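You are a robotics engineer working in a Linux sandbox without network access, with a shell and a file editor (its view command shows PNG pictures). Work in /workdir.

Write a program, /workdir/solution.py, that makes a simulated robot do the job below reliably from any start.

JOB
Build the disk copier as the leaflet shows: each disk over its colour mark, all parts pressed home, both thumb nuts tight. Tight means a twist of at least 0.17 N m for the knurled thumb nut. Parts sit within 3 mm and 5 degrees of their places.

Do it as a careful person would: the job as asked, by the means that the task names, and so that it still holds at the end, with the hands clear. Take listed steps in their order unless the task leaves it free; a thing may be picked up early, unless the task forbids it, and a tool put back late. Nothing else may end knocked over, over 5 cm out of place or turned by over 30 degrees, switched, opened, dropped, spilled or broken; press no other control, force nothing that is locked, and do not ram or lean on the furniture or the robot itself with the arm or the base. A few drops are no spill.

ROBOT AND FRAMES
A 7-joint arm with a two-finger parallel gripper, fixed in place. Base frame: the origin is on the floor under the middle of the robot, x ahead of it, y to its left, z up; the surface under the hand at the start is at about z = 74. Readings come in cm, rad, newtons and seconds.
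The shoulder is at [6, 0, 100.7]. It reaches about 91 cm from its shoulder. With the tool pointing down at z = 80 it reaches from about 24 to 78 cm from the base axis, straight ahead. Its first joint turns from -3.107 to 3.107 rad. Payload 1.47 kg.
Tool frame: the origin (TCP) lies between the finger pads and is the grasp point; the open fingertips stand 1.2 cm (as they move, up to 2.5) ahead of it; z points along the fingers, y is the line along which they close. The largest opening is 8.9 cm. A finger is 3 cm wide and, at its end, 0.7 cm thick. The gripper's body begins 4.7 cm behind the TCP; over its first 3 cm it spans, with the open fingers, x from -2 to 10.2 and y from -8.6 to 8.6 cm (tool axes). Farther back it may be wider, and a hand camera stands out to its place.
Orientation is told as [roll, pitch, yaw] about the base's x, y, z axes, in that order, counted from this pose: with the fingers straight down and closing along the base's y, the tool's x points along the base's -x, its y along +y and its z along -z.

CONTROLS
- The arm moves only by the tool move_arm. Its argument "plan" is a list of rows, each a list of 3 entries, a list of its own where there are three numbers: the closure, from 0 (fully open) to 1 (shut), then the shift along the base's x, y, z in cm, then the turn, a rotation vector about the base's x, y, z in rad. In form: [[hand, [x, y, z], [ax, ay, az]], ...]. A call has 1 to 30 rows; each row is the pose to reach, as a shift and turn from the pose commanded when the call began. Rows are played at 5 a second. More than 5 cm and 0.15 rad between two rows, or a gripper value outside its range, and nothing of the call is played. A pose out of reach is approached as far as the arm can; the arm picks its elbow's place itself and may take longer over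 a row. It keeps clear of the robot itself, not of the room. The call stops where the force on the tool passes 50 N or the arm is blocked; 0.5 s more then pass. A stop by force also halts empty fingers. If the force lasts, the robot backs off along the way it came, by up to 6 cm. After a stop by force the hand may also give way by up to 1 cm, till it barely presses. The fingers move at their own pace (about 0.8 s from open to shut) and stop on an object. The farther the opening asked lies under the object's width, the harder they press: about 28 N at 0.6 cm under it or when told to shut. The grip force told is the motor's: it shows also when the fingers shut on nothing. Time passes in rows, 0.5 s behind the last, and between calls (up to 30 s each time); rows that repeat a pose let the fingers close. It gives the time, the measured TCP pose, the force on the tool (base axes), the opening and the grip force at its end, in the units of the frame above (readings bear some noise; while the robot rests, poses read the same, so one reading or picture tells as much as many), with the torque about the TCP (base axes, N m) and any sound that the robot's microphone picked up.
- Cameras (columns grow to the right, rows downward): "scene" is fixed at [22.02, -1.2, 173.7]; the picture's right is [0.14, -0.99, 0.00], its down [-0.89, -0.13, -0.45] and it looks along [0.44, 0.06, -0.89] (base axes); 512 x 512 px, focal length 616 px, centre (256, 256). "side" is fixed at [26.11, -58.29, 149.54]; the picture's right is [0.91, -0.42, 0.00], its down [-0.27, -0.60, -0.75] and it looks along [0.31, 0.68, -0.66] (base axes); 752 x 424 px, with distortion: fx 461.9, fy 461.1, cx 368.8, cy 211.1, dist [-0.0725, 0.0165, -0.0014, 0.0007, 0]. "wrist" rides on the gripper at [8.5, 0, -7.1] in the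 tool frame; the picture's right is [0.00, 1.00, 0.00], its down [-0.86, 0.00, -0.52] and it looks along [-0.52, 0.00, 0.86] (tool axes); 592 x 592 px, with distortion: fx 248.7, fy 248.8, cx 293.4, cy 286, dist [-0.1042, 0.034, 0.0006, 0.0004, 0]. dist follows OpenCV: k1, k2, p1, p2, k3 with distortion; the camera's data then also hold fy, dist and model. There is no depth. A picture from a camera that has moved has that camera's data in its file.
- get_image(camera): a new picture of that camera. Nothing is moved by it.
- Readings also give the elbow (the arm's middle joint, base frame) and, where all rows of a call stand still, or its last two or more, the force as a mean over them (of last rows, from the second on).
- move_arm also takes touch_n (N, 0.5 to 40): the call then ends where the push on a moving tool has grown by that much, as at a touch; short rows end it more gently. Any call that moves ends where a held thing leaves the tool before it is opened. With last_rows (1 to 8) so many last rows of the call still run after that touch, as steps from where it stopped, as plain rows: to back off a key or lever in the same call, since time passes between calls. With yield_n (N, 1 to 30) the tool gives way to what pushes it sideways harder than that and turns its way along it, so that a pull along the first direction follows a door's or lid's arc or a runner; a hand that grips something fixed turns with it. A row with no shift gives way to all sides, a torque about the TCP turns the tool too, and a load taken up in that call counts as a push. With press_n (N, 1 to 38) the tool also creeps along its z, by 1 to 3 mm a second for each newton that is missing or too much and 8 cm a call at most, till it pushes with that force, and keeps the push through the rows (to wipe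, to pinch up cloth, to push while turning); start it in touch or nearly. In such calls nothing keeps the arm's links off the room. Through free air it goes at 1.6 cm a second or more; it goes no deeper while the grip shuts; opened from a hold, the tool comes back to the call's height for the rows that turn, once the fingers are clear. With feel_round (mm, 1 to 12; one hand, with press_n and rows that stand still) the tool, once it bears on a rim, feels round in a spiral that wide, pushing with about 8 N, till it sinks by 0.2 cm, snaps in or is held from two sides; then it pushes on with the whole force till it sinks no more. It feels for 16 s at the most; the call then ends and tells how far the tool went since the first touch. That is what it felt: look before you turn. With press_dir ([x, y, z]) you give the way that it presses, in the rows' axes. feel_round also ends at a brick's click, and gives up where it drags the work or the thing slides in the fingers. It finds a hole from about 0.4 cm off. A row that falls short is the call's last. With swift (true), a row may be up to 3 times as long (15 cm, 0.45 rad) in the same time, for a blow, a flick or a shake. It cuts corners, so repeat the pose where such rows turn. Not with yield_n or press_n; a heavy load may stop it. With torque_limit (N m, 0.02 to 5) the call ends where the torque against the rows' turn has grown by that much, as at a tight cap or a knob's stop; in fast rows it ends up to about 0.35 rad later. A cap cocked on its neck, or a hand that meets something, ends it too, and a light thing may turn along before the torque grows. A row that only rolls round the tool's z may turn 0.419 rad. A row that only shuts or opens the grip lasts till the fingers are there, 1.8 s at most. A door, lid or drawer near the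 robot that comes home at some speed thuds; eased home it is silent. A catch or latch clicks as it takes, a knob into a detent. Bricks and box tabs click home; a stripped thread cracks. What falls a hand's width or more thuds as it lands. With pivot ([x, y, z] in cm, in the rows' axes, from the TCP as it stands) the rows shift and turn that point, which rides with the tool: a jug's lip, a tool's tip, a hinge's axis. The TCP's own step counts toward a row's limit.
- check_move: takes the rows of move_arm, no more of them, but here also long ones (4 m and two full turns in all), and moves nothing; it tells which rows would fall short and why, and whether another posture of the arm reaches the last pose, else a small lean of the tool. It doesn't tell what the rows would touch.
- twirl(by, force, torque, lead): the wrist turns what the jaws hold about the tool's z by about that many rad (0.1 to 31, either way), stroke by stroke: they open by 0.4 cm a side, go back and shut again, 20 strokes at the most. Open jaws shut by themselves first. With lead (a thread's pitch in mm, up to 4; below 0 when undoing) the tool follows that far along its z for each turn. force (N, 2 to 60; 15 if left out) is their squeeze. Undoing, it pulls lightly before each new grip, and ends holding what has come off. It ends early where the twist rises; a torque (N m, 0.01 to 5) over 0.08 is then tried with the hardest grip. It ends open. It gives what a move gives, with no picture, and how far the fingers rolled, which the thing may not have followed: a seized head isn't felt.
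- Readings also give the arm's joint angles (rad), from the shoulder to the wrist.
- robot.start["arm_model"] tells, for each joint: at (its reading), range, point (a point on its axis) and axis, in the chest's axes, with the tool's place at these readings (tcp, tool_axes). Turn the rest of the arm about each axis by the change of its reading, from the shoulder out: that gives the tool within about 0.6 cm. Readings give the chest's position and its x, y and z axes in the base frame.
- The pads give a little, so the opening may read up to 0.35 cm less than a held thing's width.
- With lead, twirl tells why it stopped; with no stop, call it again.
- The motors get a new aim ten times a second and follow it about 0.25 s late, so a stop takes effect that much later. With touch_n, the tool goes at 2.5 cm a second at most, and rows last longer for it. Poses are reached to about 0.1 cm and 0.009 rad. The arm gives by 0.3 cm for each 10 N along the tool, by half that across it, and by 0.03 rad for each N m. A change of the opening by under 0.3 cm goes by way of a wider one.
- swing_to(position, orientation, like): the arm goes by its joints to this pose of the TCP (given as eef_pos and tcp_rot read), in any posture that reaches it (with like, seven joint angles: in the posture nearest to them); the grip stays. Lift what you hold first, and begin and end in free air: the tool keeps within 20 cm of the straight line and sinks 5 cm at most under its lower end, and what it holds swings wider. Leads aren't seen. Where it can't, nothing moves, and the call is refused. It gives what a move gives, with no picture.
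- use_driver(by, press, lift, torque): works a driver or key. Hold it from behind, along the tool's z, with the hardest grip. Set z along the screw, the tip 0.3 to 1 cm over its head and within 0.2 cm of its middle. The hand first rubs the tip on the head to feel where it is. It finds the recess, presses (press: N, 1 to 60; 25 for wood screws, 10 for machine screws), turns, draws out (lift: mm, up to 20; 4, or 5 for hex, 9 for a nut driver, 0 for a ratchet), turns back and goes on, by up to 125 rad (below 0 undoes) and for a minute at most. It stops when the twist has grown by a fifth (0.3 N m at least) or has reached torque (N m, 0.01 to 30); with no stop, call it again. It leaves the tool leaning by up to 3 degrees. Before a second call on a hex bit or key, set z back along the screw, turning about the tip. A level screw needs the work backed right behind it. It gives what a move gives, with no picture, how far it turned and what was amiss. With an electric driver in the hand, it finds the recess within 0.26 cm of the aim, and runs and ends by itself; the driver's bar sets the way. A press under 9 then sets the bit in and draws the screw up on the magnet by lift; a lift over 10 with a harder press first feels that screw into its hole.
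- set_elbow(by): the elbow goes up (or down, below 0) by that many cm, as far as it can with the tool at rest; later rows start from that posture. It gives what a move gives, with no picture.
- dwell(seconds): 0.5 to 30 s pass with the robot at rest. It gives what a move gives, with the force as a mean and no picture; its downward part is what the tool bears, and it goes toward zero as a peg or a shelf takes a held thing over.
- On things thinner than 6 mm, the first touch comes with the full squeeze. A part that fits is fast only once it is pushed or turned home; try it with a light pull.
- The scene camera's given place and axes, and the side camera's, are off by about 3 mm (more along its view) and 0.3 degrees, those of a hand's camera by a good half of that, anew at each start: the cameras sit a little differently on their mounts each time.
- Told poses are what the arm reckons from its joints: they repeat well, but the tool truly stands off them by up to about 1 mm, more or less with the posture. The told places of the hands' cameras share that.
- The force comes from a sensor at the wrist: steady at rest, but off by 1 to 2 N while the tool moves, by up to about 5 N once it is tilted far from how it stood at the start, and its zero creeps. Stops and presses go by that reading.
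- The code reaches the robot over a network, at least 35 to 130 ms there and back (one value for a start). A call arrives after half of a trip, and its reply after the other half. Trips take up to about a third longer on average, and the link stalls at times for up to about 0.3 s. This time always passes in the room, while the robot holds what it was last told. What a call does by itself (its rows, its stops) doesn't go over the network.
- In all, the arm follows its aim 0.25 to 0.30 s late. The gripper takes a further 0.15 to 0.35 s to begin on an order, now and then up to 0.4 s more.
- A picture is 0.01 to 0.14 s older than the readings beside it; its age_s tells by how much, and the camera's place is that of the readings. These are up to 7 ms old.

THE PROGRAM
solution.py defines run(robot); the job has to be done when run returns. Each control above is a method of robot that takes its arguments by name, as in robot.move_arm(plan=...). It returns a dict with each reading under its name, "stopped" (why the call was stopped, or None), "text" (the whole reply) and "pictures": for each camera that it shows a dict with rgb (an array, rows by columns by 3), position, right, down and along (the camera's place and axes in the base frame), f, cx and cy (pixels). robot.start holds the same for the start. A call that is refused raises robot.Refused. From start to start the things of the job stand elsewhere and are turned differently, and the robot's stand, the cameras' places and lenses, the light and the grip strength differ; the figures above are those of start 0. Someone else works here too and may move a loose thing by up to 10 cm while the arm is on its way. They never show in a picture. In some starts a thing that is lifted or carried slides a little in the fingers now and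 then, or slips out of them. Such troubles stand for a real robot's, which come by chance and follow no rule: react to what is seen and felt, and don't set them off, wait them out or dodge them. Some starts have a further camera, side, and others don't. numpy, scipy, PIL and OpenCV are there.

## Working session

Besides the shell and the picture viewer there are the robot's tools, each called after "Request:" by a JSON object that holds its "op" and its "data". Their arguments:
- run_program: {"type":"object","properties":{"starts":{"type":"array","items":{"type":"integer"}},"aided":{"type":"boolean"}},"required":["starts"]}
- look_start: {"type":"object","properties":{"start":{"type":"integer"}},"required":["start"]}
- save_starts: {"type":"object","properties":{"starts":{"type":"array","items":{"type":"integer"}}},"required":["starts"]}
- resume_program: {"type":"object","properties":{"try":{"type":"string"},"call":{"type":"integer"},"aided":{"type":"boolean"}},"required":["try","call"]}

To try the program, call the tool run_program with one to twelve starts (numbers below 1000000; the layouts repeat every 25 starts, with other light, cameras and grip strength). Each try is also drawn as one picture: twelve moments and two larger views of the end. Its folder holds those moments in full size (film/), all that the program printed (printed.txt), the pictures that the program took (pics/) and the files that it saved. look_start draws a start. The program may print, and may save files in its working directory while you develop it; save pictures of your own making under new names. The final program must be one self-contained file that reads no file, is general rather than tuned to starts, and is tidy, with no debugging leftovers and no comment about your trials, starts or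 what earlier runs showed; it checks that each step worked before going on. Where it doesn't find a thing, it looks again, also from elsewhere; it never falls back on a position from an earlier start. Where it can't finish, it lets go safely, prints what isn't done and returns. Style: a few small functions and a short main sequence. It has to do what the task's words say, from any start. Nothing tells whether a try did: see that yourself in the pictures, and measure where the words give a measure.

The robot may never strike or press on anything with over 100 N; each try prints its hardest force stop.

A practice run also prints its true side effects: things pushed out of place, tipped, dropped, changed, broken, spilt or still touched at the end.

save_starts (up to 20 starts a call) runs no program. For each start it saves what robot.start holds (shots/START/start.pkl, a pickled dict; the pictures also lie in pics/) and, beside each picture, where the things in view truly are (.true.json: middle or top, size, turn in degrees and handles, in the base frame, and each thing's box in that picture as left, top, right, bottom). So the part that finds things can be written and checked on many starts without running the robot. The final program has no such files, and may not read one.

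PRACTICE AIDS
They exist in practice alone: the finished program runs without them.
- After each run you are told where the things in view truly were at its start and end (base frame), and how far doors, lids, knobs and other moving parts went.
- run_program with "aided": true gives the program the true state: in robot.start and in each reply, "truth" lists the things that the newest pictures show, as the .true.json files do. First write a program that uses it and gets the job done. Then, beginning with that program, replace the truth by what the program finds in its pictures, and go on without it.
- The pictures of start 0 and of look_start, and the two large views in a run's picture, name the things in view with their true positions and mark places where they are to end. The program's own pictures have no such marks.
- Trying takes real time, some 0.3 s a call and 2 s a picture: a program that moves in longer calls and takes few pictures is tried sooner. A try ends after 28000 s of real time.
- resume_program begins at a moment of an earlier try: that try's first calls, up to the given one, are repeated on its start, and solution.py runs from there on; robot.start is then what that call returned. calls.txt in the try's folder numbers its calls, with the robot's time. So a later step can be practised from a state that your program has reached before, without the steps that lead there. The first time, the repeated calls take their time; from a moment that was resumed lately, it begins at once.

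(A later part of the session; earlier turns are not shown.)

Request:
{"op": "resume_program", "data": {"try": "010_start4", "call": 136, "aided": true}}

```text
start 4: the program ran to its end; ended at 305 s after 16 calls; force stops 1, the hardest at 50 N; side effects: none; picture: runs/011_start4/film.png
truly, at the start (base frame, cm): disk copier base middle [58.4, -5.9, 81.9], turned -87.0 degrees; ribbed guide wall middle [63.2, 17.1, 78.8], turned -87.0 degrees; ribbed guide wall middle [57.7, 16.8, 78.8], turned -87.0 degrees; square case fan middle [45.7, -26.1, 77.0], turned -37.0 degrees; white dust filter middle [52.0, 16.4, 78.3], turned 3.0 degrees; top bar middle [69.8, -6.0, 75.5], turned -90.0 degrees; copier memory module middle [69.3, -30.0, 76.3], turned -90.0 degrees; copier memory module middle [69.3, -34.0, 76.3], turned -90.0 degrees; gold heat sink middle [48.0, -9.2, 75.0], turned -178.0 degrees; black power module middle [52.6, -39.8, 74.9], turned 82.0 degrees; purple boot stick middle [52.8, -24.6, 77.2], turned -90.0 degrees; red disk caddy middle [72.0, 16.4, 80.1], turned -87.0 degrees; orange disk caddy middle [71.6, 23.6, 80.1], turned -87.0 degrees; yellow disk caddy middle [72.3, 11.6, 80.1], turned -87.0 degrees; green disk caddy middle [71.9, 18.8, 80.1], turned -87.0 degrees; blue disk caddy middle [72.2, 14.0, 80.1], turned -87.0 degrees
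truly, at the end (base frame, cm): disk copier base middle [58.4, -5.9, 81.9], turned -87.0 degrees; ribbed guide wall middle [63.2, 17.1, 78.8], turned -87.0 degrees; ribbed guide wall middle [57.7, 16.8, 78.8], turned -87.0 degrees; square case fan middle [58.1, 1.5, 79.5], turned -87.0 degrees; white dust filter middle [52.0, 16.4, 78.3], turned 3.0 degrees; top bar middle [69.8, -6.0, 75.5], turned -90.0 degrees; copier memory module middle [59.2, -11.0, 77.4], turned -84.0 degrees; copier memory module middle [58.8, -13.4, 78.2], turned -87.0 degrees; gold heat sink middle [61.7, -15.6, 77.7], turned 93.0 degrees; black power module middle [56.2, -15.8, 77.6], turned -87.0 degrees; purple boot stick middle [52.8, -24.6, 77.2], turned -90.0 degrees; red disk caddy middle [72.0, 16.4, 80.1], turned -87.0 degrees; orange disk caddy middle [71.6, 23.6, 80.1], turned -87.0 degrees; yellow disk caddy middle [72.3, 11.6, 80.1], turned -87.0 degrees; green disk caddy middle [71.9, 18.8, 80.1], turned -87.0 degrees; blue disk caddy middle [72.2, 14.0, 80.1], turned -87.0 degrees
```

```bash
cd /workdir; cat runs/011_start4/log.txt | cut -c1-260 | head -80; cat solution.py
```

```text
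['stopped', 'text', 'time_s', 'eef_pos', 'tcp_rot', 'contact_force', 'ft_torque', 'opening', 'grasp_force', 'joint angles', 'elbow', "joints allow a turn about the tool's z of", 'chest position', 'chest axes', 'stops so far', 'stopped in row 9', 'truth', 'pict
  #1 move_arm {'touch_n': 4, 'n': 7, 'd': [0.0, 0.0, 0.5]} t 261.5 [58.05, 1.2, 82.18] F [-0.3, -0.2, -0.8] M [0.03, -0.06, -0.01] o 5.98 24.0 stops so far: 1, the hardest at 50 N
  #2 move_arm {'touch_n': 5, 'n': 10, 'd': [0, 0, -1]} t 263.4 [58.08, 1.2, 81.69] F [-0.3, -0.3, 0.1] M [0.08, 0.02, -0.04] o 5.98 23.9 stops so far: 1, the hardest at 50 N stopped in row 6: touch the 
  #3 move_arm {'touch_n': 35, 'n': 18, 'd': [0.0, 0.0, -2.5]} t 266.6 [58.07, 1.25, 81.66] F [-2.5, 0.3, 2.5] M [0.0, 0.13, -0.08] o 5.98 24.2 stops so far: 1, the hardest at 50 N stopped in row 12: touch the
  #4 pic wrist
[{'name': 'square case fan', 'centre': [58.1, 1.5, 80.2], 'size': [1.5, 6.0, 6.0], 'yaw': -87.0, 'tilt': 1, 'foot_top_z': [77.2, 83.3]}]
  #5 move_arm {'touch_n': 4, 'n': 7, 'd': [0.0, 0.0, 0.5]} t 268.8 [58.04, 1.22, 82.07] F [-0.2, -0.2, -0.7] M [0.03, -0.05, -0.01] o 5.98 24.1 stops so far: 1, the hardest at 50 N
  #6 move_arm {'touch_n': 5, 'n': 10, 'd': [0, 0, -1]} t 270.8 [58.08, 1.27, 81.66] F [-0.6, -0.5, 0.2] M [0.11, -0.07, 0.02] o 5.98 23.7 stops so far: 1, the hardest at 50 N stopped in row 7: touch the 
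  #7 move_arm {'press_n': 30, 'feel_round': 2, 'n': 3, 'd': [0, 0, 0]} t 288.1 [57.93, 1.29, 81.55] F [5.2, -7.0, 5.8] M [0.34, -0.52, 0.23] o 5.98 23.9 the tool went since the first touch: [-0.15, 0.02, -0.11] stops so far: 1, the hardest at 50 N
  #8 pic wrist
[{'name': 'square case fan', 'centre': [58.0, 1.6, 80.1], 'size': [1.5, 6.0, 6.0], 'yaw': -87.0, 'tilt': 2, 'foot_top_z': [77.1, 83.2]}]
  #9 move_arm {'n': 3, 'd': [0, 0, 0]} t 290.3 [57.94, 1.29, 81.56] F [-0.1, 0.0, -0.3] M [-0.01, -0.03, -0.01] o 6.68 0.0 stops so far: 1, the hardest at 50 N
  #10 move_arm {'n': 6, 'd': [0, 0, 8]} t 292.4 [57.31, 1.8, 88.91] F [-0.3, -0.3, -0.4] M [0.03, -0.05, -0.01] o 6.68 0.1 stops so far: 1, the hardest at 50 N
  #11 pic wrist
[{'name': 'square case fan', 'centre': [58.0, 1.5, 79.5], 'size': [1.5, 6.0, 6.0], 'yaw': -87.0, 'tilt': 0, 'foot_top_z': [76.5, 82.5]}]
  #12 move_arm {'n': 3, 'd': [0, 0, 0]} t 294.6 [57.31, 1.79, 88.9] F [-0.3, -0.1, -0.3] M [0.01, -0.05, 0.0] o 0.0 14.1 stops so far: 1, the hardest at 50 N
  #13 move_arm {'touch_n': 5, 'n': 22, 'd': [0, 0, -5]} t 299.1 [57.39, 1.77, 84.94] F [0.0, 0.1, -0.1] M [-0.01, -0.06, 0.0] o 0.0 14.1 stops so far: 1, the hardest at 50 N stopped in row 19: touch the
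  #14 move_arm {'touch_n': 38, 'n': 22, 'd': [0, 0, -3]} t 302.6 [57.39, 1.8, 84.92] F [-1.2, -0.1, 2.9] M [-0.03, -0.04, 0.0] o 0.0 14.4 stops so far: 1, the hardest at 50 N stopped in row 15: touch the
  #15 move_arm {'n': 6, 'd': [0, 0, 4]} t 304.5 [57.32, 1.74, 88.86] F [-0.1, 0.0, -0.5] M [-0.01, -0.02, -0.01] o 0.0 14.4 stops so far: 1, the hardest at 50 N
  #16 pic wrist
[{'name': 'square case fan', 'centre': [58.1, 1.5, 79.5], 'size': [1.5, 6.0, 6.0], 'yaw': -87.0, 'tilt': 0, 'foot_top_z': [76.5, 82.5]}]
import sys; sys.path.insert(0,'/workdir')
from dv import Log
import numpy as np
def run(robot):
    R=Log(robot); say=R.say; say(list(robot.start))
    def mv(c,d,n,**k): return R.move_arm(plan=[[c,[d[0]*(i+1)/n,d[1]*(i+1)/n,d[2]*(i+1)/n],[0,0,0]] for i in range(n)]+[[c,list(d),[0,0,0]]]*2,**k)
    def tr(): R.get_image(camera='wrist'); say([t for t in R.truth if 'fan' in t['name']])
    mv(1,(0,0,.5),5,touch_n=4); mv(1,(0,0,-1),8,touch_n=5)
    mv(1,(0,0,-2.5),16,touch_n=35); tr()
    mv(1,(0,0,.5),5,touch_n=4); mv(1,(0,0,-1),8,touch_n=5)
    R.move_arm(plan=[[1,[0,0,0],[0,0,0]]]*3,press_n=30,feel_round=2); tr()
    mv(.25,(0,0,0),1); mv(.25,(0,0,8),4); tr()
    mv(1,(0,0,0),1); mv(1,(0,0,-5),20,touch_n=5); mv(1,(0,0,-3),20,touch_n=38); mv(1,(0,0,4),4); tr()
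```

```bash
cd /workdir; cat src/10_geometry.py src/20_parts.py
```

```text
"""Builds the disk copier: finds the parts, fits them in the leaflet's order, tightens the nuts.

Lengths are in cm, angles in rad. A pose is a 4 x 4 matrix; a part's frame has its origin in the
middle of its underside and the axes of the copier's base when the part is fitted.
"""
import itertools
from collections import namedtuple

import cv2
import numpy as np
from scipy import ndimage, optimize
from scipy.spatial.transform import Rotation

PI = np.pi
X, Y, Z = np.eye(3)
DOWN = np.diag([-1.0, 1.0, -1.0, 1.0])


class Trouble(Exception):
    """A step did not work."""


# ---------------------------------------------------------------- geometry

def shift(*offset):
    pose = np.eye(4)
    pose[:3, 3] = np.hstack(offset)
    return pose


def turn(vector):
    pose = np.eye(4)
    pose[:3, :3] = Rotation.from_rotvec(vector).as_matrix()
    return pose


def flat(x, y, z, yaw):
    return shift(x, y, z) @ turn(yaw * Z)


def frame(origin, axes):
    pose = shift(origin)
    u, _, vt = np.linalg.svd(np.transpose(axes))
    pose[:3, :3] = u @ vt
    return pose


def inverse(pose):
    return np.linalg.inv(pose)


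def apply(pose, points):
    return np.asarray(points) @ pose[:3, :3].T + pose[:3, 3]


def unit(vectors):
    return vectors / (np.linalg.norm(vectors, axis=-1, keepdims=True) + 1e-12)


def rotation_between(a, b):
    return Rotation.from_matrix(b[..., :3, :3] @ np.swapaxes(a[..., :3, :3], -1, -2)).as_rotvec()


def nearly(a, b, distance, angle):
    return np.linalg.norm((a - b)[:3, 3]) < distance and np.linalg.norm(rotation_between(a, b)) < angle


def heading(vector):
    return np.arctan2(vector[..., 1], vector[..., 0])


def wrap(angle):
    return (angle + PI) % (2 * PI) - PI


class Boxes(namedtuple("Boxes", "poses halves")):
    """A solid made of boxes."""

    def at(self, pose):
        return Boxes(pose @ self.poses, self.halves)

    def corners(self):
        signs = np.array(list(itertools.product((-1, 1), repeat=3)))
        local = signs * self.halves[:, None]
        return (local @ self.poses[:, :3, :3].swapaxes(1, 2) + self.poses[:, None, :3, 3]).reshape(-1, 3)


def union(solids):
    solids = list(solids)
    return Boxes(np.concatenate([s.poses for s in solids]), np.concatenate([s.halves for s in solids]))


def box(x, y, z):
    """The box that spans three ranges; a single number stands for the range from minus it to it."""
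    spans = np.array([(-r, r) if np.isscalar(r) else sorted(r) for r in (x, y, z)], float)
    return Boxes(shift(spans.mean(1))[None], np.diff(spans).T / 2)


def cylinder(radius, z, x=0.0, y=0.0):
    slat = box(radius * np.cos(PI / 8), radius * np.sin(PI / 8), z)
    return union(slat.at(flat(x, y, 0, k * PI / 4)) for k in range(4))


def span(solid):
    heights = solid.corners()[:, 2]
    return heights.min(), heights.max()


def distances(points, solid):
    """How far each point is from each of a solid's boxes."""
    axes = solid.poses[:, :3, :3]
    local = (points @ np.hstack(axes)).reshape(*points.shape[:-1], len(axes), 3) - np.einsum("oi,oij->oj", solid.poses[:, :3, 3], axes)
    return np.linalg.norm(np.maximum(abs(local) - solid.halves, 0), axis=-1)


def gap(poses, halves, others, reach=1.5):
    """For each of n placings of a solid, given as (n, m, 4, 4) poses, its distance from others."""
    n, m, o = np.nonzero(distances(poses[..., :3, 3], others) < np.linalg.norm(halves, axis=1)[:, None] + reach)
    a, b = poses[n, m, :3, :3].swapaxes(1, 2), others.poses[o, :3, :3].swapaxes(1, 2)
    axes = np.concatenate([a, b, unit(np.cross(a[:, :, None], b[:, None]).reshape(-1, 9, 3))], axis=1)
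    apart = (abs(axes @ (poses[n, m] - others.poses[o])[:, :3, 3:]) - abs(axes @ a.swapaxes(1, 2)) @ halves[m, :, None]
             - abs(axes @ b.swapaxes(1, 2)) @ others.halves[o, :, None])
    result = np.full(len(poses), reach)
    np.minimum.at(result, n, apart[..., 0].max(axis=1, initial=-99))
    return result


def ray_hits(origins, steps, solids, shrink=0.0):
    """The share of each step at which it enters the first of the solids; inf where it meets none."""
    axes = solids.poses[:, :3, :3]
    start = np.einsum("...oi,oij->...oj", np.asarray(origins)[..., None, :] - solids.poses[:, :3, 3], axes)
    step = np.einsum("...i,oij->...oj", steps, axes) + 1e-12
    halves = np.maximum(solids.halves - shrink, 0)
    near, far = (-np.sign(step) * halves - start) / step, (np.sign(step) * halves - start) / step
    enter, leave = near.max(-1), far.min(-1)
    return np.where((enter < leave) & (enter > 0), enter, np.inf).min(-1)


def outline(solid):
    """The edges of a solid's boxes, as pairs of points."""
    pairs = [(i, i | bit) for i in range(8) for bit in (1, 2, 4) if not i & bit]
    edges = solid.corners().reshape(-1, 8, 3)[:, pairs].reshape(-1, 2, 3)
    edges = np.unique(edges.round(4), axis=0)
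    return edges[np.linalg.norm(edges[:, 1] - edges[:, 0], axis=1) > 1e-3]


def ring(radius, x, y, z, count=12):
    angles = np.linspace(0, 2 * PI, count + 1)
    radius = radius / np.cos(PI / count)
    points = np.c_[x + radius * np.cos(angles), y + radius * np.sin(angles), np.full(count + 1, z)]
    return np.stack([points[:-1], points[1:]], axis=1)


# ---------------------------------------------------------------- the kit

# solid: what it fills; edges: what shows of it; grips: solids with the axis to pinch them along;
# alike: the turns that leave it the same; colour: how it is told from its surroundings.
Shape = namedtuple("Shape", "solid edges grips alike colour", defaults=((), (np.eye(4),), None))
HALF_TURNS = [turn(k * PI * Z) for k in range(2)]
QUARTER_TURNS = [turn(k * PI / 2 * Z) for k in range(4)]
DISK_COLOURS = ("red", "orange", "yellow", "green", "blue", "white")
NUTS = ("left nut", "right nut")
DISK_X = -5.04 + 1.7 * np.arange(6)
POST_X, POST_TOP, STUD_TOP = 12.0, 14.7, 15.9
BOARD, SLAB = 2.48, 1.8
WIDEST = 8.9

# Where each part ends on the base, in the leaflet's order; mouth is the height at which it enters.
Seat = namedtuple("Seat", "x y z yaw mouth")
SEATS = {
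    "power module": Seat(9.8, -2.8, 2.7, 0, 3.1), "heat sink": Seat(9.8, 2.8, 2.7, 0, 3.1),
    "outer memory": Seat(7.5, 0, 2.7, 0, 3.2), "inner memory": Seat(5.6, 0, 2.7, 0, 3.2),
    "fan": Seat(-7.5, 0, 2.5, 0, 3.7),
    "boot stick": Seat(-11.46, -3.44, 2.7, 0, 3.3), "dust filter": Seat(-9.9, 0, 2.5, 0, 3.85),
    "back wall": Seat(-0.79, 3.77, 1.1, 0, 2.5), "front wall": Seat(-0.79, -3.77, 1.1, PI, 2.5),
    **{f"{colour} disk": Seat(x, 0, 2.7, 0, 9.9) for colour, x in zip(DISK_COLOURS, DISK_X)},
    "top bar": Seat(0, 0, POST_TOP, 0, STUD_TOP),
    "left nut": Seat(-POST_X, 0, POST_TOP + 0.6, 0, STUD_TOP),
    "right nut": Seat(POST_X, 0, POST_TOP + 0.6, 0, STUD_TOP),
}


def edges_of(*solids):
    return np.concatenate([outline(solid) for solid in solids])


def patch(x, y, z, half_x, half_y):
    return box((x - half_x, x + half_x), (y - half_y, y + half_y), (z, z))


def face_ring(radius, x, z):
    return ring(radius, 0, z, x, 16)[..., [2, 0, 1]]


def base_shape():
    rims = [(9.8, 2.8, 3.09, 1.48, 1.49), (9.8, -2.8, 3.07, 1.4, 1.79), (7.5, 0, 3.16, 0.37, 3.69),
            (5.6, 0, 3.16, 0.37, 3.69), (-7.52, 0, 3.65, 0.97, 3.31), (-9.9, 0, 3.83, 0.485, 3.41),
            (-11.47, -3.44, 3.29, 0.46, 0.9)]
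    marks = [patch(x, -4.68, BOARD, 0.5, 0.37) for x in DISK_X]
    tongues = [patch(x, -0.7, 3.045, 0.11, 1.51) for x in DISK_X]
    slots = [patch(-0.78, y, BOARD, 5.25, 0.22) for y in (-3.77, 3.77)]
    body = box(12.91, 4.95, (0, BOARD - 0.03))
    sockets = [box((x - a, x + a), (y - b, y + b), (0, z)) for x, y, z, a, b in rims]
    posts = [cylinder(r, (0, z), x) for x in (-POST_X, POST_X) for r, z in ((0.63, POST_TOP), (0.27, STUD_TOP))]
    rings = [ring(r, x, 0, z) for x in (-POST_X, POST_X) for r, z in ((0.6, POST_TOP), (0.15, STUD_TOP))]
    edges = edges_of(body, *marks, *tongues, *slots, *(patch(*rim) for rim in rims))
    return Shape(union([body, *sockets, *posts]), np.concatenate([edges, *rings]))


def block_shape(x, y, z, colour, alike, prints=()):
    body = box(x / 2, y / 2, z)
    grips = [(body, axis) for axis in range(3) if 2 * body.halves[0, axis] < WIDEST - 1]
    return Shape(body, np.concatenate([outline(body), *prints]), grips, alike, colour)


def tabbed_shape(thick, wide, high, tab, top, colour, alike, prints):
    """A plate with a tab on its upper edge."""
    body, lug = box(thick / 2, wide / 2, (0, high)), box(thick / 2, tab, (high, top))
    path = [(-wide / 2, 0), (-wide / 2, high), (tab[0], high), (tab[0], top), (tab[1], top), (tab[1], high),
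            (wide / 2, high), (wide / 2, 0)]
    a, b = (np.c_[np.full(8, side * thick / 2), path] for side in (-1, 1))
    edges = [np.stack(pair, axis=1) for pair in ((a, b), (a, np.roll(a, 1, 0)), (b, np.roll(b, 1, 0)))]
    both = union([body, lug])
    return Shape(both, np.concatenate(edges + prints), [(body, 1), (lug, 1), (both, 0)], alike, colour)


def disk_shape(colour):
    panels = [box((x, x), 3.09, (0.3, 9.3)) for x in (-0.47, 0.47)] + [box((0.47, 0.47), 2.6, (2.55, 8.46))]
    return tabbed_shape(0.94, 7.0, 10.0, (-2.86, -0.56), 11.47, colour, [np.eye(4)], [edges_of(*panels)])


def sink_shape():
    slits = union(box((1.2, 1.2), (y - 0.08, y + 0.08), (0.4, 2.0)) for y in (-0.78, -0.26, 0.26, 0.78))
    return block_shape(2.4, 2.4, (0, 2.0), "gold", QUARTER_TURNS, [outline(slits.at(q)) for q in QUARTER_TURNS])


def memory_shape():
    card = box(0.06, 3.4, (0, 3.0))
    chips = [box(0.14, (y - 0.66, y + 0.66), (0.9, 2.78)) for y in (-2.47, -0.83, 0.83, 2.47)]
    body = box(0.15, 3.4, (0, 3.0))
    return Shape(union([card, *chips]), edges_of(card, *chips), [(body, 1), (body, 0)], colour="blue")


def stick_shape():
    shape = block_shape(0.78, 1.64, (1.14, 4.46), "purple", [np.eye(4)])
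    return shape._replace(solid=union([shape.solid, box(0.22, 0.6, (0, 1.14))]))


def wall_shape():
    plate = box(5.2, 0.2, (0, 8.8))
    ribs = [box((max(x - 0.3, -5.2), min(x + 0.3, 5.2)), (-0.6, -0.2), (1.6, 8.25)) for x in np.arange(-3, 4) * 1.7]
    return Shape(union([plate, *ribs]), edges_of(plate, *ribs), [(box(5.2, (-0.6, 0.2), (0, 8.8)), 1)], colour="grey")


def nut_shape():
    rings = [ring(r, 0, 0, z, count) for z in (0, 1.2) for r, count in ((1.2, 16), (0.26, 6))]
    return Shape(cylinder(1.2, (0, 1.2)), np.concatenate(rings), [(box(0.4, 1.2, (0, 1.2)), 1)],
                 [turn(k * PI / 6 * Z) for k in range(6)], "gold")


def slab_shape(*prints):
    body = box(7.34, 13.45, (0, SLAB))
    return Shape(body, edges_of(body, *prints))


SHAPES = {
    "base": base_shape(),
    "rack": slab_shape(),
    "tray": slab_shape(patch(-4.5, 7.0, SLAB, 0.79, 3.07)),
    "power module": block_shape(2.2, 3.0, (0, 1.8), "black", HALF_TURNS,
                                [ring(0.39, 0, y, 1.8, 8) for y in (-0.7, 0.7)]),
    "heat sink": sink_shape(),
    "outer memory": memory_shape(), "inner memory": memory_shape(),
    "fan": block_shape(1.5, 6.0, (0, 6.0), "black", HALF_TURNS,
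                       [face_ring(r, side * x, 3.0) for r, x in ((2.77, 0.75), (1.05, 0.75)) for side in (-1, 1)]),
    "boot stick": stick_shape(),
    "dust filter": tabbed_shape(0.46, 6.16, 6.18, (-1.06, 1.06), 7.78, "white", HALF_TURNS,
                                [face_ring(2.67, x, 3.0) for x in (-0.23, 0.23)]),
    "back wall": wall_shape(), "front wall": wall_shape(),
    **{f"{colour} disk": disk_shape(colour) for colour in DISK_COLOURS},
    "top bar": block_shape(26.2, 4.78, (0, 0.6), "dark", HALF_TURNS,
                           [ring(0.33, x, 0, 0.6, 8) for x in (-POST_X, POST_X)]),
    "left nut": nut_shape(), "right nut": nut_shape(),
}

# The slots of the rack and the tray, in their frames.
DISK_SLOTS = [flat(x, 9.0, 0.4, 0) for x in 2.4 * (np.arange(6) - 2.5)]
SLOTS = {
    "back wall": ("rack", flat(0, 0.5, 0.4, 0)), "front wall": ("rack", flat(0, -5.0, 0.4, 0)),
    "dust filter": ("rack", flat(0, -11.0, 0.4, PI / 2)), "boot stick": ("tray", flat(-5.0, -9.5, 1.0, 0)),
    "inner memory": ("tray", flat(0.5, 7.0, 0.8, 0)), "outer memory": ("tray", flat(4.5, 7.0, 0.8, 0)),
}


LENS = frame([8.5, 0, -7.05], [Y, [-0.856, 0, -0.517], [-0.517, 0, 0.856]])      # the camera in the tool frame


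def fingertip(opening):
    """How far the fingertips stand ahead of the TCP."""
    return np.sqrt(5.14 ** 2 - (opening / 2 - 1) ** 2) - 2.59


def hand_solid(inner, outer=None):
    """The gripper and its camera in the tool frame, for all openings from inner to outer."""
    outer = inner if outer is None else outer
    tip, a, b = max(fingertip(inner), fingertip(outer)), inner / 2, outer / 2
    finger = union([box(1.5, (a, b + 0.7), (tip - 4.7, tip)), box(0.85, (a, b + 1.3), (tip - 4.7, tip - 0.95)),
                    box(1.4, (a, b + 1.7), (-5, tip - 3.9)), box(1.4, (a, b + 3.3), (-6, tip - 5.0)),
                    box(1.4, (a, 5.1 + 0.41 * outer), (-9, tip - 6.0))])
    body = [box((-2.1, 3.0), 5.2, (-7.7, -4.7)), box((-2.6, 3.2), 5.2, (-10, -7.7)), box((-3.1, 3.5), 5.0, (-12.5, -10)),
            box(3.75, 4.7, (-29, -12.5)), box((7.0, 10.8), 1.5, (-10.4, -6.4)), box((3, 8), 0.6, (-12.8, -9))]
    return union([finger, finger.at(turn(PI * Z)), *body])
```

```bash
cd /workdir; cat src/30_vision.py src/40_arm.py
```

```text
# ---------------------------------------------------------------- pictures

GAMMA = 2.2


class View:
    """A picture with its camera; hand is the solid that hides part of it."""

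    def __init__(self, picture, hand=None):
        u, _, vt = np.linalg.svd(np.array([picture[k] for k in ("right", "down", "along")]).T)
        self.told = shift(picture["position"])
        self.told[:3, :3] = u @ vt
        self.pose, self.hand = self.told, hand
        self.focal = np.array([picture["f"], picture.get("fy", picture["f"])])
        self.centre = np.array([picture["cx"], picture["cy"]]) - 0.5
        self.dist = picture.get("dist", np.zeros(5))
        self.rgb = np.asarray(picture["rgb"], np.float32)
        self.light = (self.rgb / 255) ** GAMMA
        self.eye = self.pose[:3, 3]

    def correct(self, mount):
        self.pose = self.told @ mount
        self.eye = self.pose[:3, 3]
        return self

    def project(self, points):
        local = (points - self.eye) @ self.pose[:3, :3]
        depth = np.maximum(local[..., 2], 1e-3)
        x, y = local[..., 0] / depth, local[..., 1] / depth
        k1, k2, p1, p2, k3 = self.dist
        r = x * x + y * y
        bend = 1 + r * (k1 + r * (k2 + r * k3))
        bent = [x * bend + 2 * p1 * x * y + p2 * (r + 2 * x * x), y * bend + p1 * (r + 2 * y * y) + 2 * p2 * x * y]
        return np.clip(np.stack(bent, -1) * self.focal + self.centre, -1e4, 1e4)

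    def frames(self, points, border=3):
        pixels = self.project(points)
        return ((pixels > border) & (pixels < np.array(self.rgb.shape[1::-1]) - 1 - border)).all(-1)

    def shows(self, points, solids):
        solids = solids if self.hand is None else union([solids, self.hand])
        seen = self.frames(points)
        seen[seen] = ray_hits(self.eye, points[seen] - self.eye, solids, 0.01) > 0.999
        return seen


def sample(image, pixels):
    grid = pixels.reshape(len(pixels), -1, 2).astype(np.float32)
    values = cv2.remap(image, grid, None, cv2.INTER_LINEAR, borderMode=cv2.BORDER_REPLICATE)
    return values.reshape(pixels.shape[:-1] + image.shape[2:])


def edge_points(edges, spacing):
    """Points along the edges, and the edges' directions there."""
    along = edges[:, 1] - edges[:, 0]
    counts = np.maximum(2, np.round(np.linalg.norm(along, axis=1) / spacing)).astype(int)
    which = np.repeat(np.arange(len(edges)), counts)
    share = np.concatenate([(np.arange(c) + 0.5) / c for c in counts])
    return edges[which, 0] + along[which] * share[:, None], unit(along[which])


STEP = 0.5      # px between the samples of an edge profile


def edge_profiles(view, points, tangents, width):
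    """How strong an edge the picture has beside each point, from 0 to 1, and the way across it."""
    pixels = view.project(points)
    along = unit(view.project(points + 0.01 * tangents) - pixels)
    across = along[:, ::-1] * (1, -1)
    offsets = np.arange(-width - 1, width + 2) * STEP
    line = pixels[:, None] + offsets[:, None] * across[:, None]
    light = sum(sample(view.light, line + k * along[:, None]) for k in (-1, 0, 1)) / 3
    level = ndimage.maximum_filter1d(light.mean(-1), 13, axis=1)[:, 1:-1] + 1e-4
    steps = np.linalg.norm(light[:, 2:] - light[:, :-2], axis=-1)
    return steps / (1.1 * level + 0.35 * level ** (1 - 1 / GAMMA)), across


Match = namedtuple("Match", "pose share count")      # share: of its edge points, how many were found


def twist(centre, amounts):
    """The motion by a shift and a turn about a centre."""
    return shift(centre + amounts[:3]) @ turn(amounts[3:]) @ shift(-centre)


def loose(xy, yaw, z=0.02, lean=0.001):
    """How far off a standing thing's pose may be: one row for each way that it can move."""
    return np.diag([xy, xy, z, lean, lean, yaw])


def observe(views, points, tangents, solids, motions, scale):
    """Edge profiles at the points that show, and the px by which each of the motions carries them."""
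    shown = [(view, view.shows(points, solids)) for view in views]
    shown = [(view, seen) for view, seen in shown if seen.any()]
    if not shown:
        return np.zeros((0, 25)), np.zeros((0, len(motions)))
    slides = [np.stack([view.project(points[seen] + 1e-3 * m[seen]) - view.project(points[seen]) for m in motions], 1)
              * 1e3 for view, seen in shown]
    spread = scale * np.percentile(np.linalg.norm(np.concatenate(slides), axis=(1, 2)), 80)
    width = int(np.clip(2 * spread / STEP, 12, 120))
    found = [edge_profiles(view, points[seen], tangents[seen], width) for view, seen in shown]
    return (np.concatenate([strength for strength, _ in found]),
            np.concatenate([np.einsum("nki,ni->nk", s, across) for s, (_, across) in zip(slides, found)]))


def best_amounts(profiles, slopes, prior, scale):
    """A narrowing random search for the amounts of motion that bring most points on to edges."""
    random = np.random.default_rng(0)
    telling = np.linalg.norm(slopes, axis=1)
    keep = random.permutation(np.flatnonzero(telling >= 0.15 * np.percentile(telling, 95)))[:900]
    support, slopes = profiles[keep] / (profiles[keep] + 0.15), slopes[keep] / STEP
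    rows, middle = np.arange(len(support))[:, None], support.shape[1] // 2
    tries = np.zeros((1, len(prior)))
    for count, size in ((1500, 1.0), (500, 0.35), (300, 0.12), (200, 0.05)):
        blur = np.clip(0.2 * size * scale * np.median(np.linalg.norm(slopes, axis=1)), 0.6, 4)
        sharp = ndimage.gaussian_filter1d(support, blur, axis=1) - ndimage.gaussian_filter1d(support, 7, axis=1)
        sharp[:, [0, -1]] = 0
        fresh = tries[np.arange(count) % len(tries)] + size * scale * random.normal(size=(count, len(prior)))
        tries = np.concatenate([tries, fresh])
        places = np.clip(np.rint(slopes @ tries.T).astype(int) + middle, 0, 2 * middle)
        scores = sharp[rows, places].mean(0) * np.exp(-0.02 * ((tries + prior) ** 2).sum(1))
        tries = tries[np.argsort(-scores)[:12]]
    return tries[0]


def nearest_edges(profiles):
    """For each profile, how many px off its nearest clear edge lies, and how clear it is."""
    offsets = (np.arange(profiles.shape[1]) - profiles.shape[1] // 2) * STEP
    peaks = np.where(profiles >= ndimage.maximum_filter1d(profiles, 3, axis=1), profiles / (profiles + 0.15), 0)
    at = np.clip((peaks * np.exp(-offsets ** 2 / 4.5)).argmax(1), 1, len(offsets) - 2)
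    rows = np.arange(len(profiles))
    a, b, c = (profiles[rows, at + k] for k in (-1, 0, 1))
    fine = np.clip((a - c) / (2 * (a - 2 * b + c) - 1e-9), -1, 1)
    return offsets[at] + fine * STEP, np.clip((b - 0.03) / 0.07, 0, 1)


def polish(offsets, weights, slopes, prior):
    """Robust least squares for the amounts of motion that close the offsets."""
    amounts = np.zeros(len(prior))
    for _ in range(8):
        w = weights / (1 + ((offsets - slopes @ amounts) / 0.6) ** 2)
        amounts = np.linalg.solve(slopes.T @ (w[:, None] * slopes) + 4 * np.eye(len(prior)),
                                  slopes.T @ (w * offsets) - 4 * prior)
    return amounts


def fit(shape, pose, views, others, doubt, centre=None, searches=(1.0, 0.3)):
    """Moves a shape, within the doubt about its pose, till its edges lie on those of the views."""
    length = np.linalg.norm(shape.edges[:, 1] - shape.edges[:, 0], axis=1).sum()
    points, tangents = edge_points(shape.edges, np.clip(length / 500, 0.2, 0.6))
    centre = apply(pose, middle_of(shape)) if centre is None else centre
    total, now = np.zeros(len(doubt)), pose
    for scale in (*searches, 0, 0):
        world = apply(now, points)
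        motions = [way[:3] + np.cross(way[3:], world - centre) for way in doubt]
        profiles, slopes = observe(views, world, tangents @ now[:3, :3].T, union([others, shape.solid.at(now)]),
                                   motions, scale)
        if len(profiles) < 12:
            return Match(pose, 0.0, 0)
        if scale:
            total += best_amounts(profiles, slopes, total, scale)
        else:
            offsets, weights = nearest_edges(profiles)
            amounts = polish(offsets, weights, slopes, total)
            total += amounts
        now = twist(centre, total @ doubt) @ pose
    return Match(now, float((weights * np.exp(-(offsets - slopes @ amounts) ** 2 / 1.0)).mean()), len(weights))


def middle_of(shape):
    corners = shape.solid.corners()
    return (corners.min(0) + corners.max(0)) / 2


# ---------------------------------------------------------------- the arm

class Linkage:
    """The arm's kinematics, for many postures at once."""

    def __init__(self, start):
        model, chest = start["arm_model"], frame(start["chest position"], start["chest axes"])
        self.zero, self.limits = np.array(model["at"]), np.array(model["range"])
        self.points, self.axes = apply(chest, model["point"]), unit(np.array(model["axis"]) @ chest[:3, :3].T)
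        self.tool = chest @ frame(model["tcp"], model["tool_axes"])
        pitch = self.axes[5]
        fore, wrist = (frame(self.points[5], [np.cross(pitch, along), pitch, along]) for along in self.axes[[4, 6]])
        self.links = union([box(5, 8, (-18, 5)).at(fore), box(8, 12, (-40, -14)).at(fore),
                            box((-12.2, 4.5), 5, (-6, 8)).at(wrist)])
        self.carriers = [4, 4, 5]

    def motions(self, joints):
        """How each link has moved since the start."""
        turns = Rotation.from_rotvec(((joints - self.zero)[..., None] * self.axes).reshape(-1, 3))
        steps = np.tile(np.eye(4), (len(joints), 7, 1, 1))
        steps[..., :3, :3] = turns.as_matrix().reshape(-1, 7, 3, 3)
        steps[..., :3, 3] = self.points - np.einsum("njab,jb->nja", steps[..., :3, :3], self.points)
        for j in range(1, 7):
            steps[:, j] = steps[:, j - 1] @ steps[:, j]
        return steps

    def tools(self, joints):
        return self.motions(joints)[:, -1] @ self.tool

    def link_poses(self, joints):
        return self.motions(joints)[:, self.carriers] @ self.links.poses

    def solve(self, poses):
        """Postures with the elbow up for the tool's poses, and their margin to the limits (below 0: none)."""
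        joints = np.tile([0, 0.5, 0, 1.4, 0, 1.2, 0.0], (len(poses), 1))
        joints[:, 0] = heading(poses[:, :3, 3] - 25 * poses[:, :3, 2] - self.points[0])
        joints[:, 6] = joints[:, 0] - heading(poses[:, :3, 0])
        for _ in range(10):
            motions = self.motions(joints)
            tools = motions[:, -1] @ self.tool
            axes = np.einsum("njab,jb->nja", motions[..., :3, :3], self.axes)
            points = np.einsum("njab,jb->nja", motions[..., :3, :3], self.points) + motions[..., :3, 3]
            slopes = np.concatenate([np.cross(axes, tools[:, None, :3, 3] - points) / 30, axes], axis=2)
            slopes[:, 2] = 0
            error = np.c_[(poses - tools)[:, :3, 3] / 30, rotation_between(tools, poses)]
            step = slopes @ np.linalg.solve(slopes.swapaxes(1, 2) @ slopes + 1e-3 * np.eye(6), error[..., None])
            joints += np.clip(step[..., 0], -0.5, 0.5)
            joints[:, 3] = np.maximum(joints[:, 3], 0.55)
        joints[:, 6] = wrap(joints[:, 6])
        margins = np.c_[joints - self.limits[:, 0], self.limits[:, 1] - joints,
                        joints[:, 3] - 0.62, joints[:, 5] - 0.15, 1.9 - abs(joints[:, 4])]
        return joints, np.where(np.linalg.norm(error, axis=1) < 0.003, margins.min(1), -1)


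def line(start, end, step=4.5):
    """The poses on the straight way from one pose to another."""
    offset, swing = (end - start)[:3, 3], rotation_between(start, end)
    count = int(max(np.linalg.norm(offset) / step, np.linalg.norm(swing) / 0.14)) + 1
    return np.array([twist(start[:3, 3], np.r_[offset, swing] * k / count) @ start for k in range(1, count + 1)])


class Arm:
    """The robot's controls, in terms of tool poses; aim is the pose last commanded."""

    def __init__(self, robot):
        self.robot, self.linkage = robot, Linkage(robot.start)
        self.closure, self.mount, self.snaps = 0.0, np.eye(4), 0
        self.read(robot.start)
        self.aim, self.sure = self.pose, False

    def read(self, reply):
        self.reply, self.joints, self.opening = reply, np.array(reply["joint angles"]), reply["opening"]
        self.pose = shift(reply["eef_pos"]) @ turn(Rotation.from_euler("xyz", reply["tcp_rot"]).as_rotvec()) @ DOWN
        self.snaps += "heard: snap" in reply["text"]
        return reply["stopped"]

    def follow(self, poses, **options):
        """Goes through the poses and comes to rest; tells why it stopped, if it did."""
        poses = [*poses, poses[-1], poses[-1]]
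        for first in range(0, len(poses), 30):
            rows = poses[first:first + 30]
            plan = [[self.closure, (row - self.aim)[:3, 3].tolist(), rotation_between(self.aim, row).tolist()]
                    for row in rows]
            stopped = self.read(self.robot.move_arm(plan=plan, **options))
            if stopped:
                way = unit((rows[-1] - self.aim)[:3, 3])
                reached = shift(way * (way @ (self.pose - self.aim)[:3, 3])) @ self.aim
                self.aim, self.sure = self.pose if "the measured one" in stopped else reached, False
                return stopped
            self.aim = rows[-1]
        return None

    def move(self, pose, step=4.5, **options):
        return self.follow(line(self.aim, pose, step), **options)

    def rise(self, height, step=4.5, **options):
        return self.move(shift(0, 0, height) @ self.aim, step, **options)

    def feel(self, force, reach):
        """Feels round for a way down, and then pushes with the force."""
        stopped = self.follow([self.aim], press_n=force, press_dir=[0, 0, -1], feel_round=10 * reach)
        self.aim, self.sure = self.pose, False
        return stopped

    def twirl(self, angle, **options):
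        stopped = self.read(self.robot.twirl(by=angle, **options))
        self.aim, self.sure, self.closure = self.pose, False, 1 - self.opening / WIDEST
        return stopped

    def open(self, width):
        self.closure = float(np.clip(1 - width / WIDEST, 0, 1))
        self.follow([self.aim])

    def settle(self):
        """In free air: takes up the planned posture and the exact aim, where the arm may have lost them."""
        joints = self.linkage.solve(self.aim[None])[0][0]
        if not self.sure or abs(joints - self.joints).max() > 0.15:
            angles = Rotation.from_matrix((self.aim @ DOWN)[:3, :3]).as_euler("xyz")
            self.read(self.robot.swing_to(position=self.aim[:3, 3].tolist(), orientation=angles.tolist(),
                                          like=joints.tolist()))
            self.sure = True

    def look(self):
        """A picture of the hand's camera."""
        hand = hand_solid(self.opening)
        picture = self.robot.get_image(camera="wrist")["pictures"]["wrist"]
        return View(picture, Boxes(hand.poses[:-2], hand.halves[:-2]).at(self.pose)).correct(self.mount)
```

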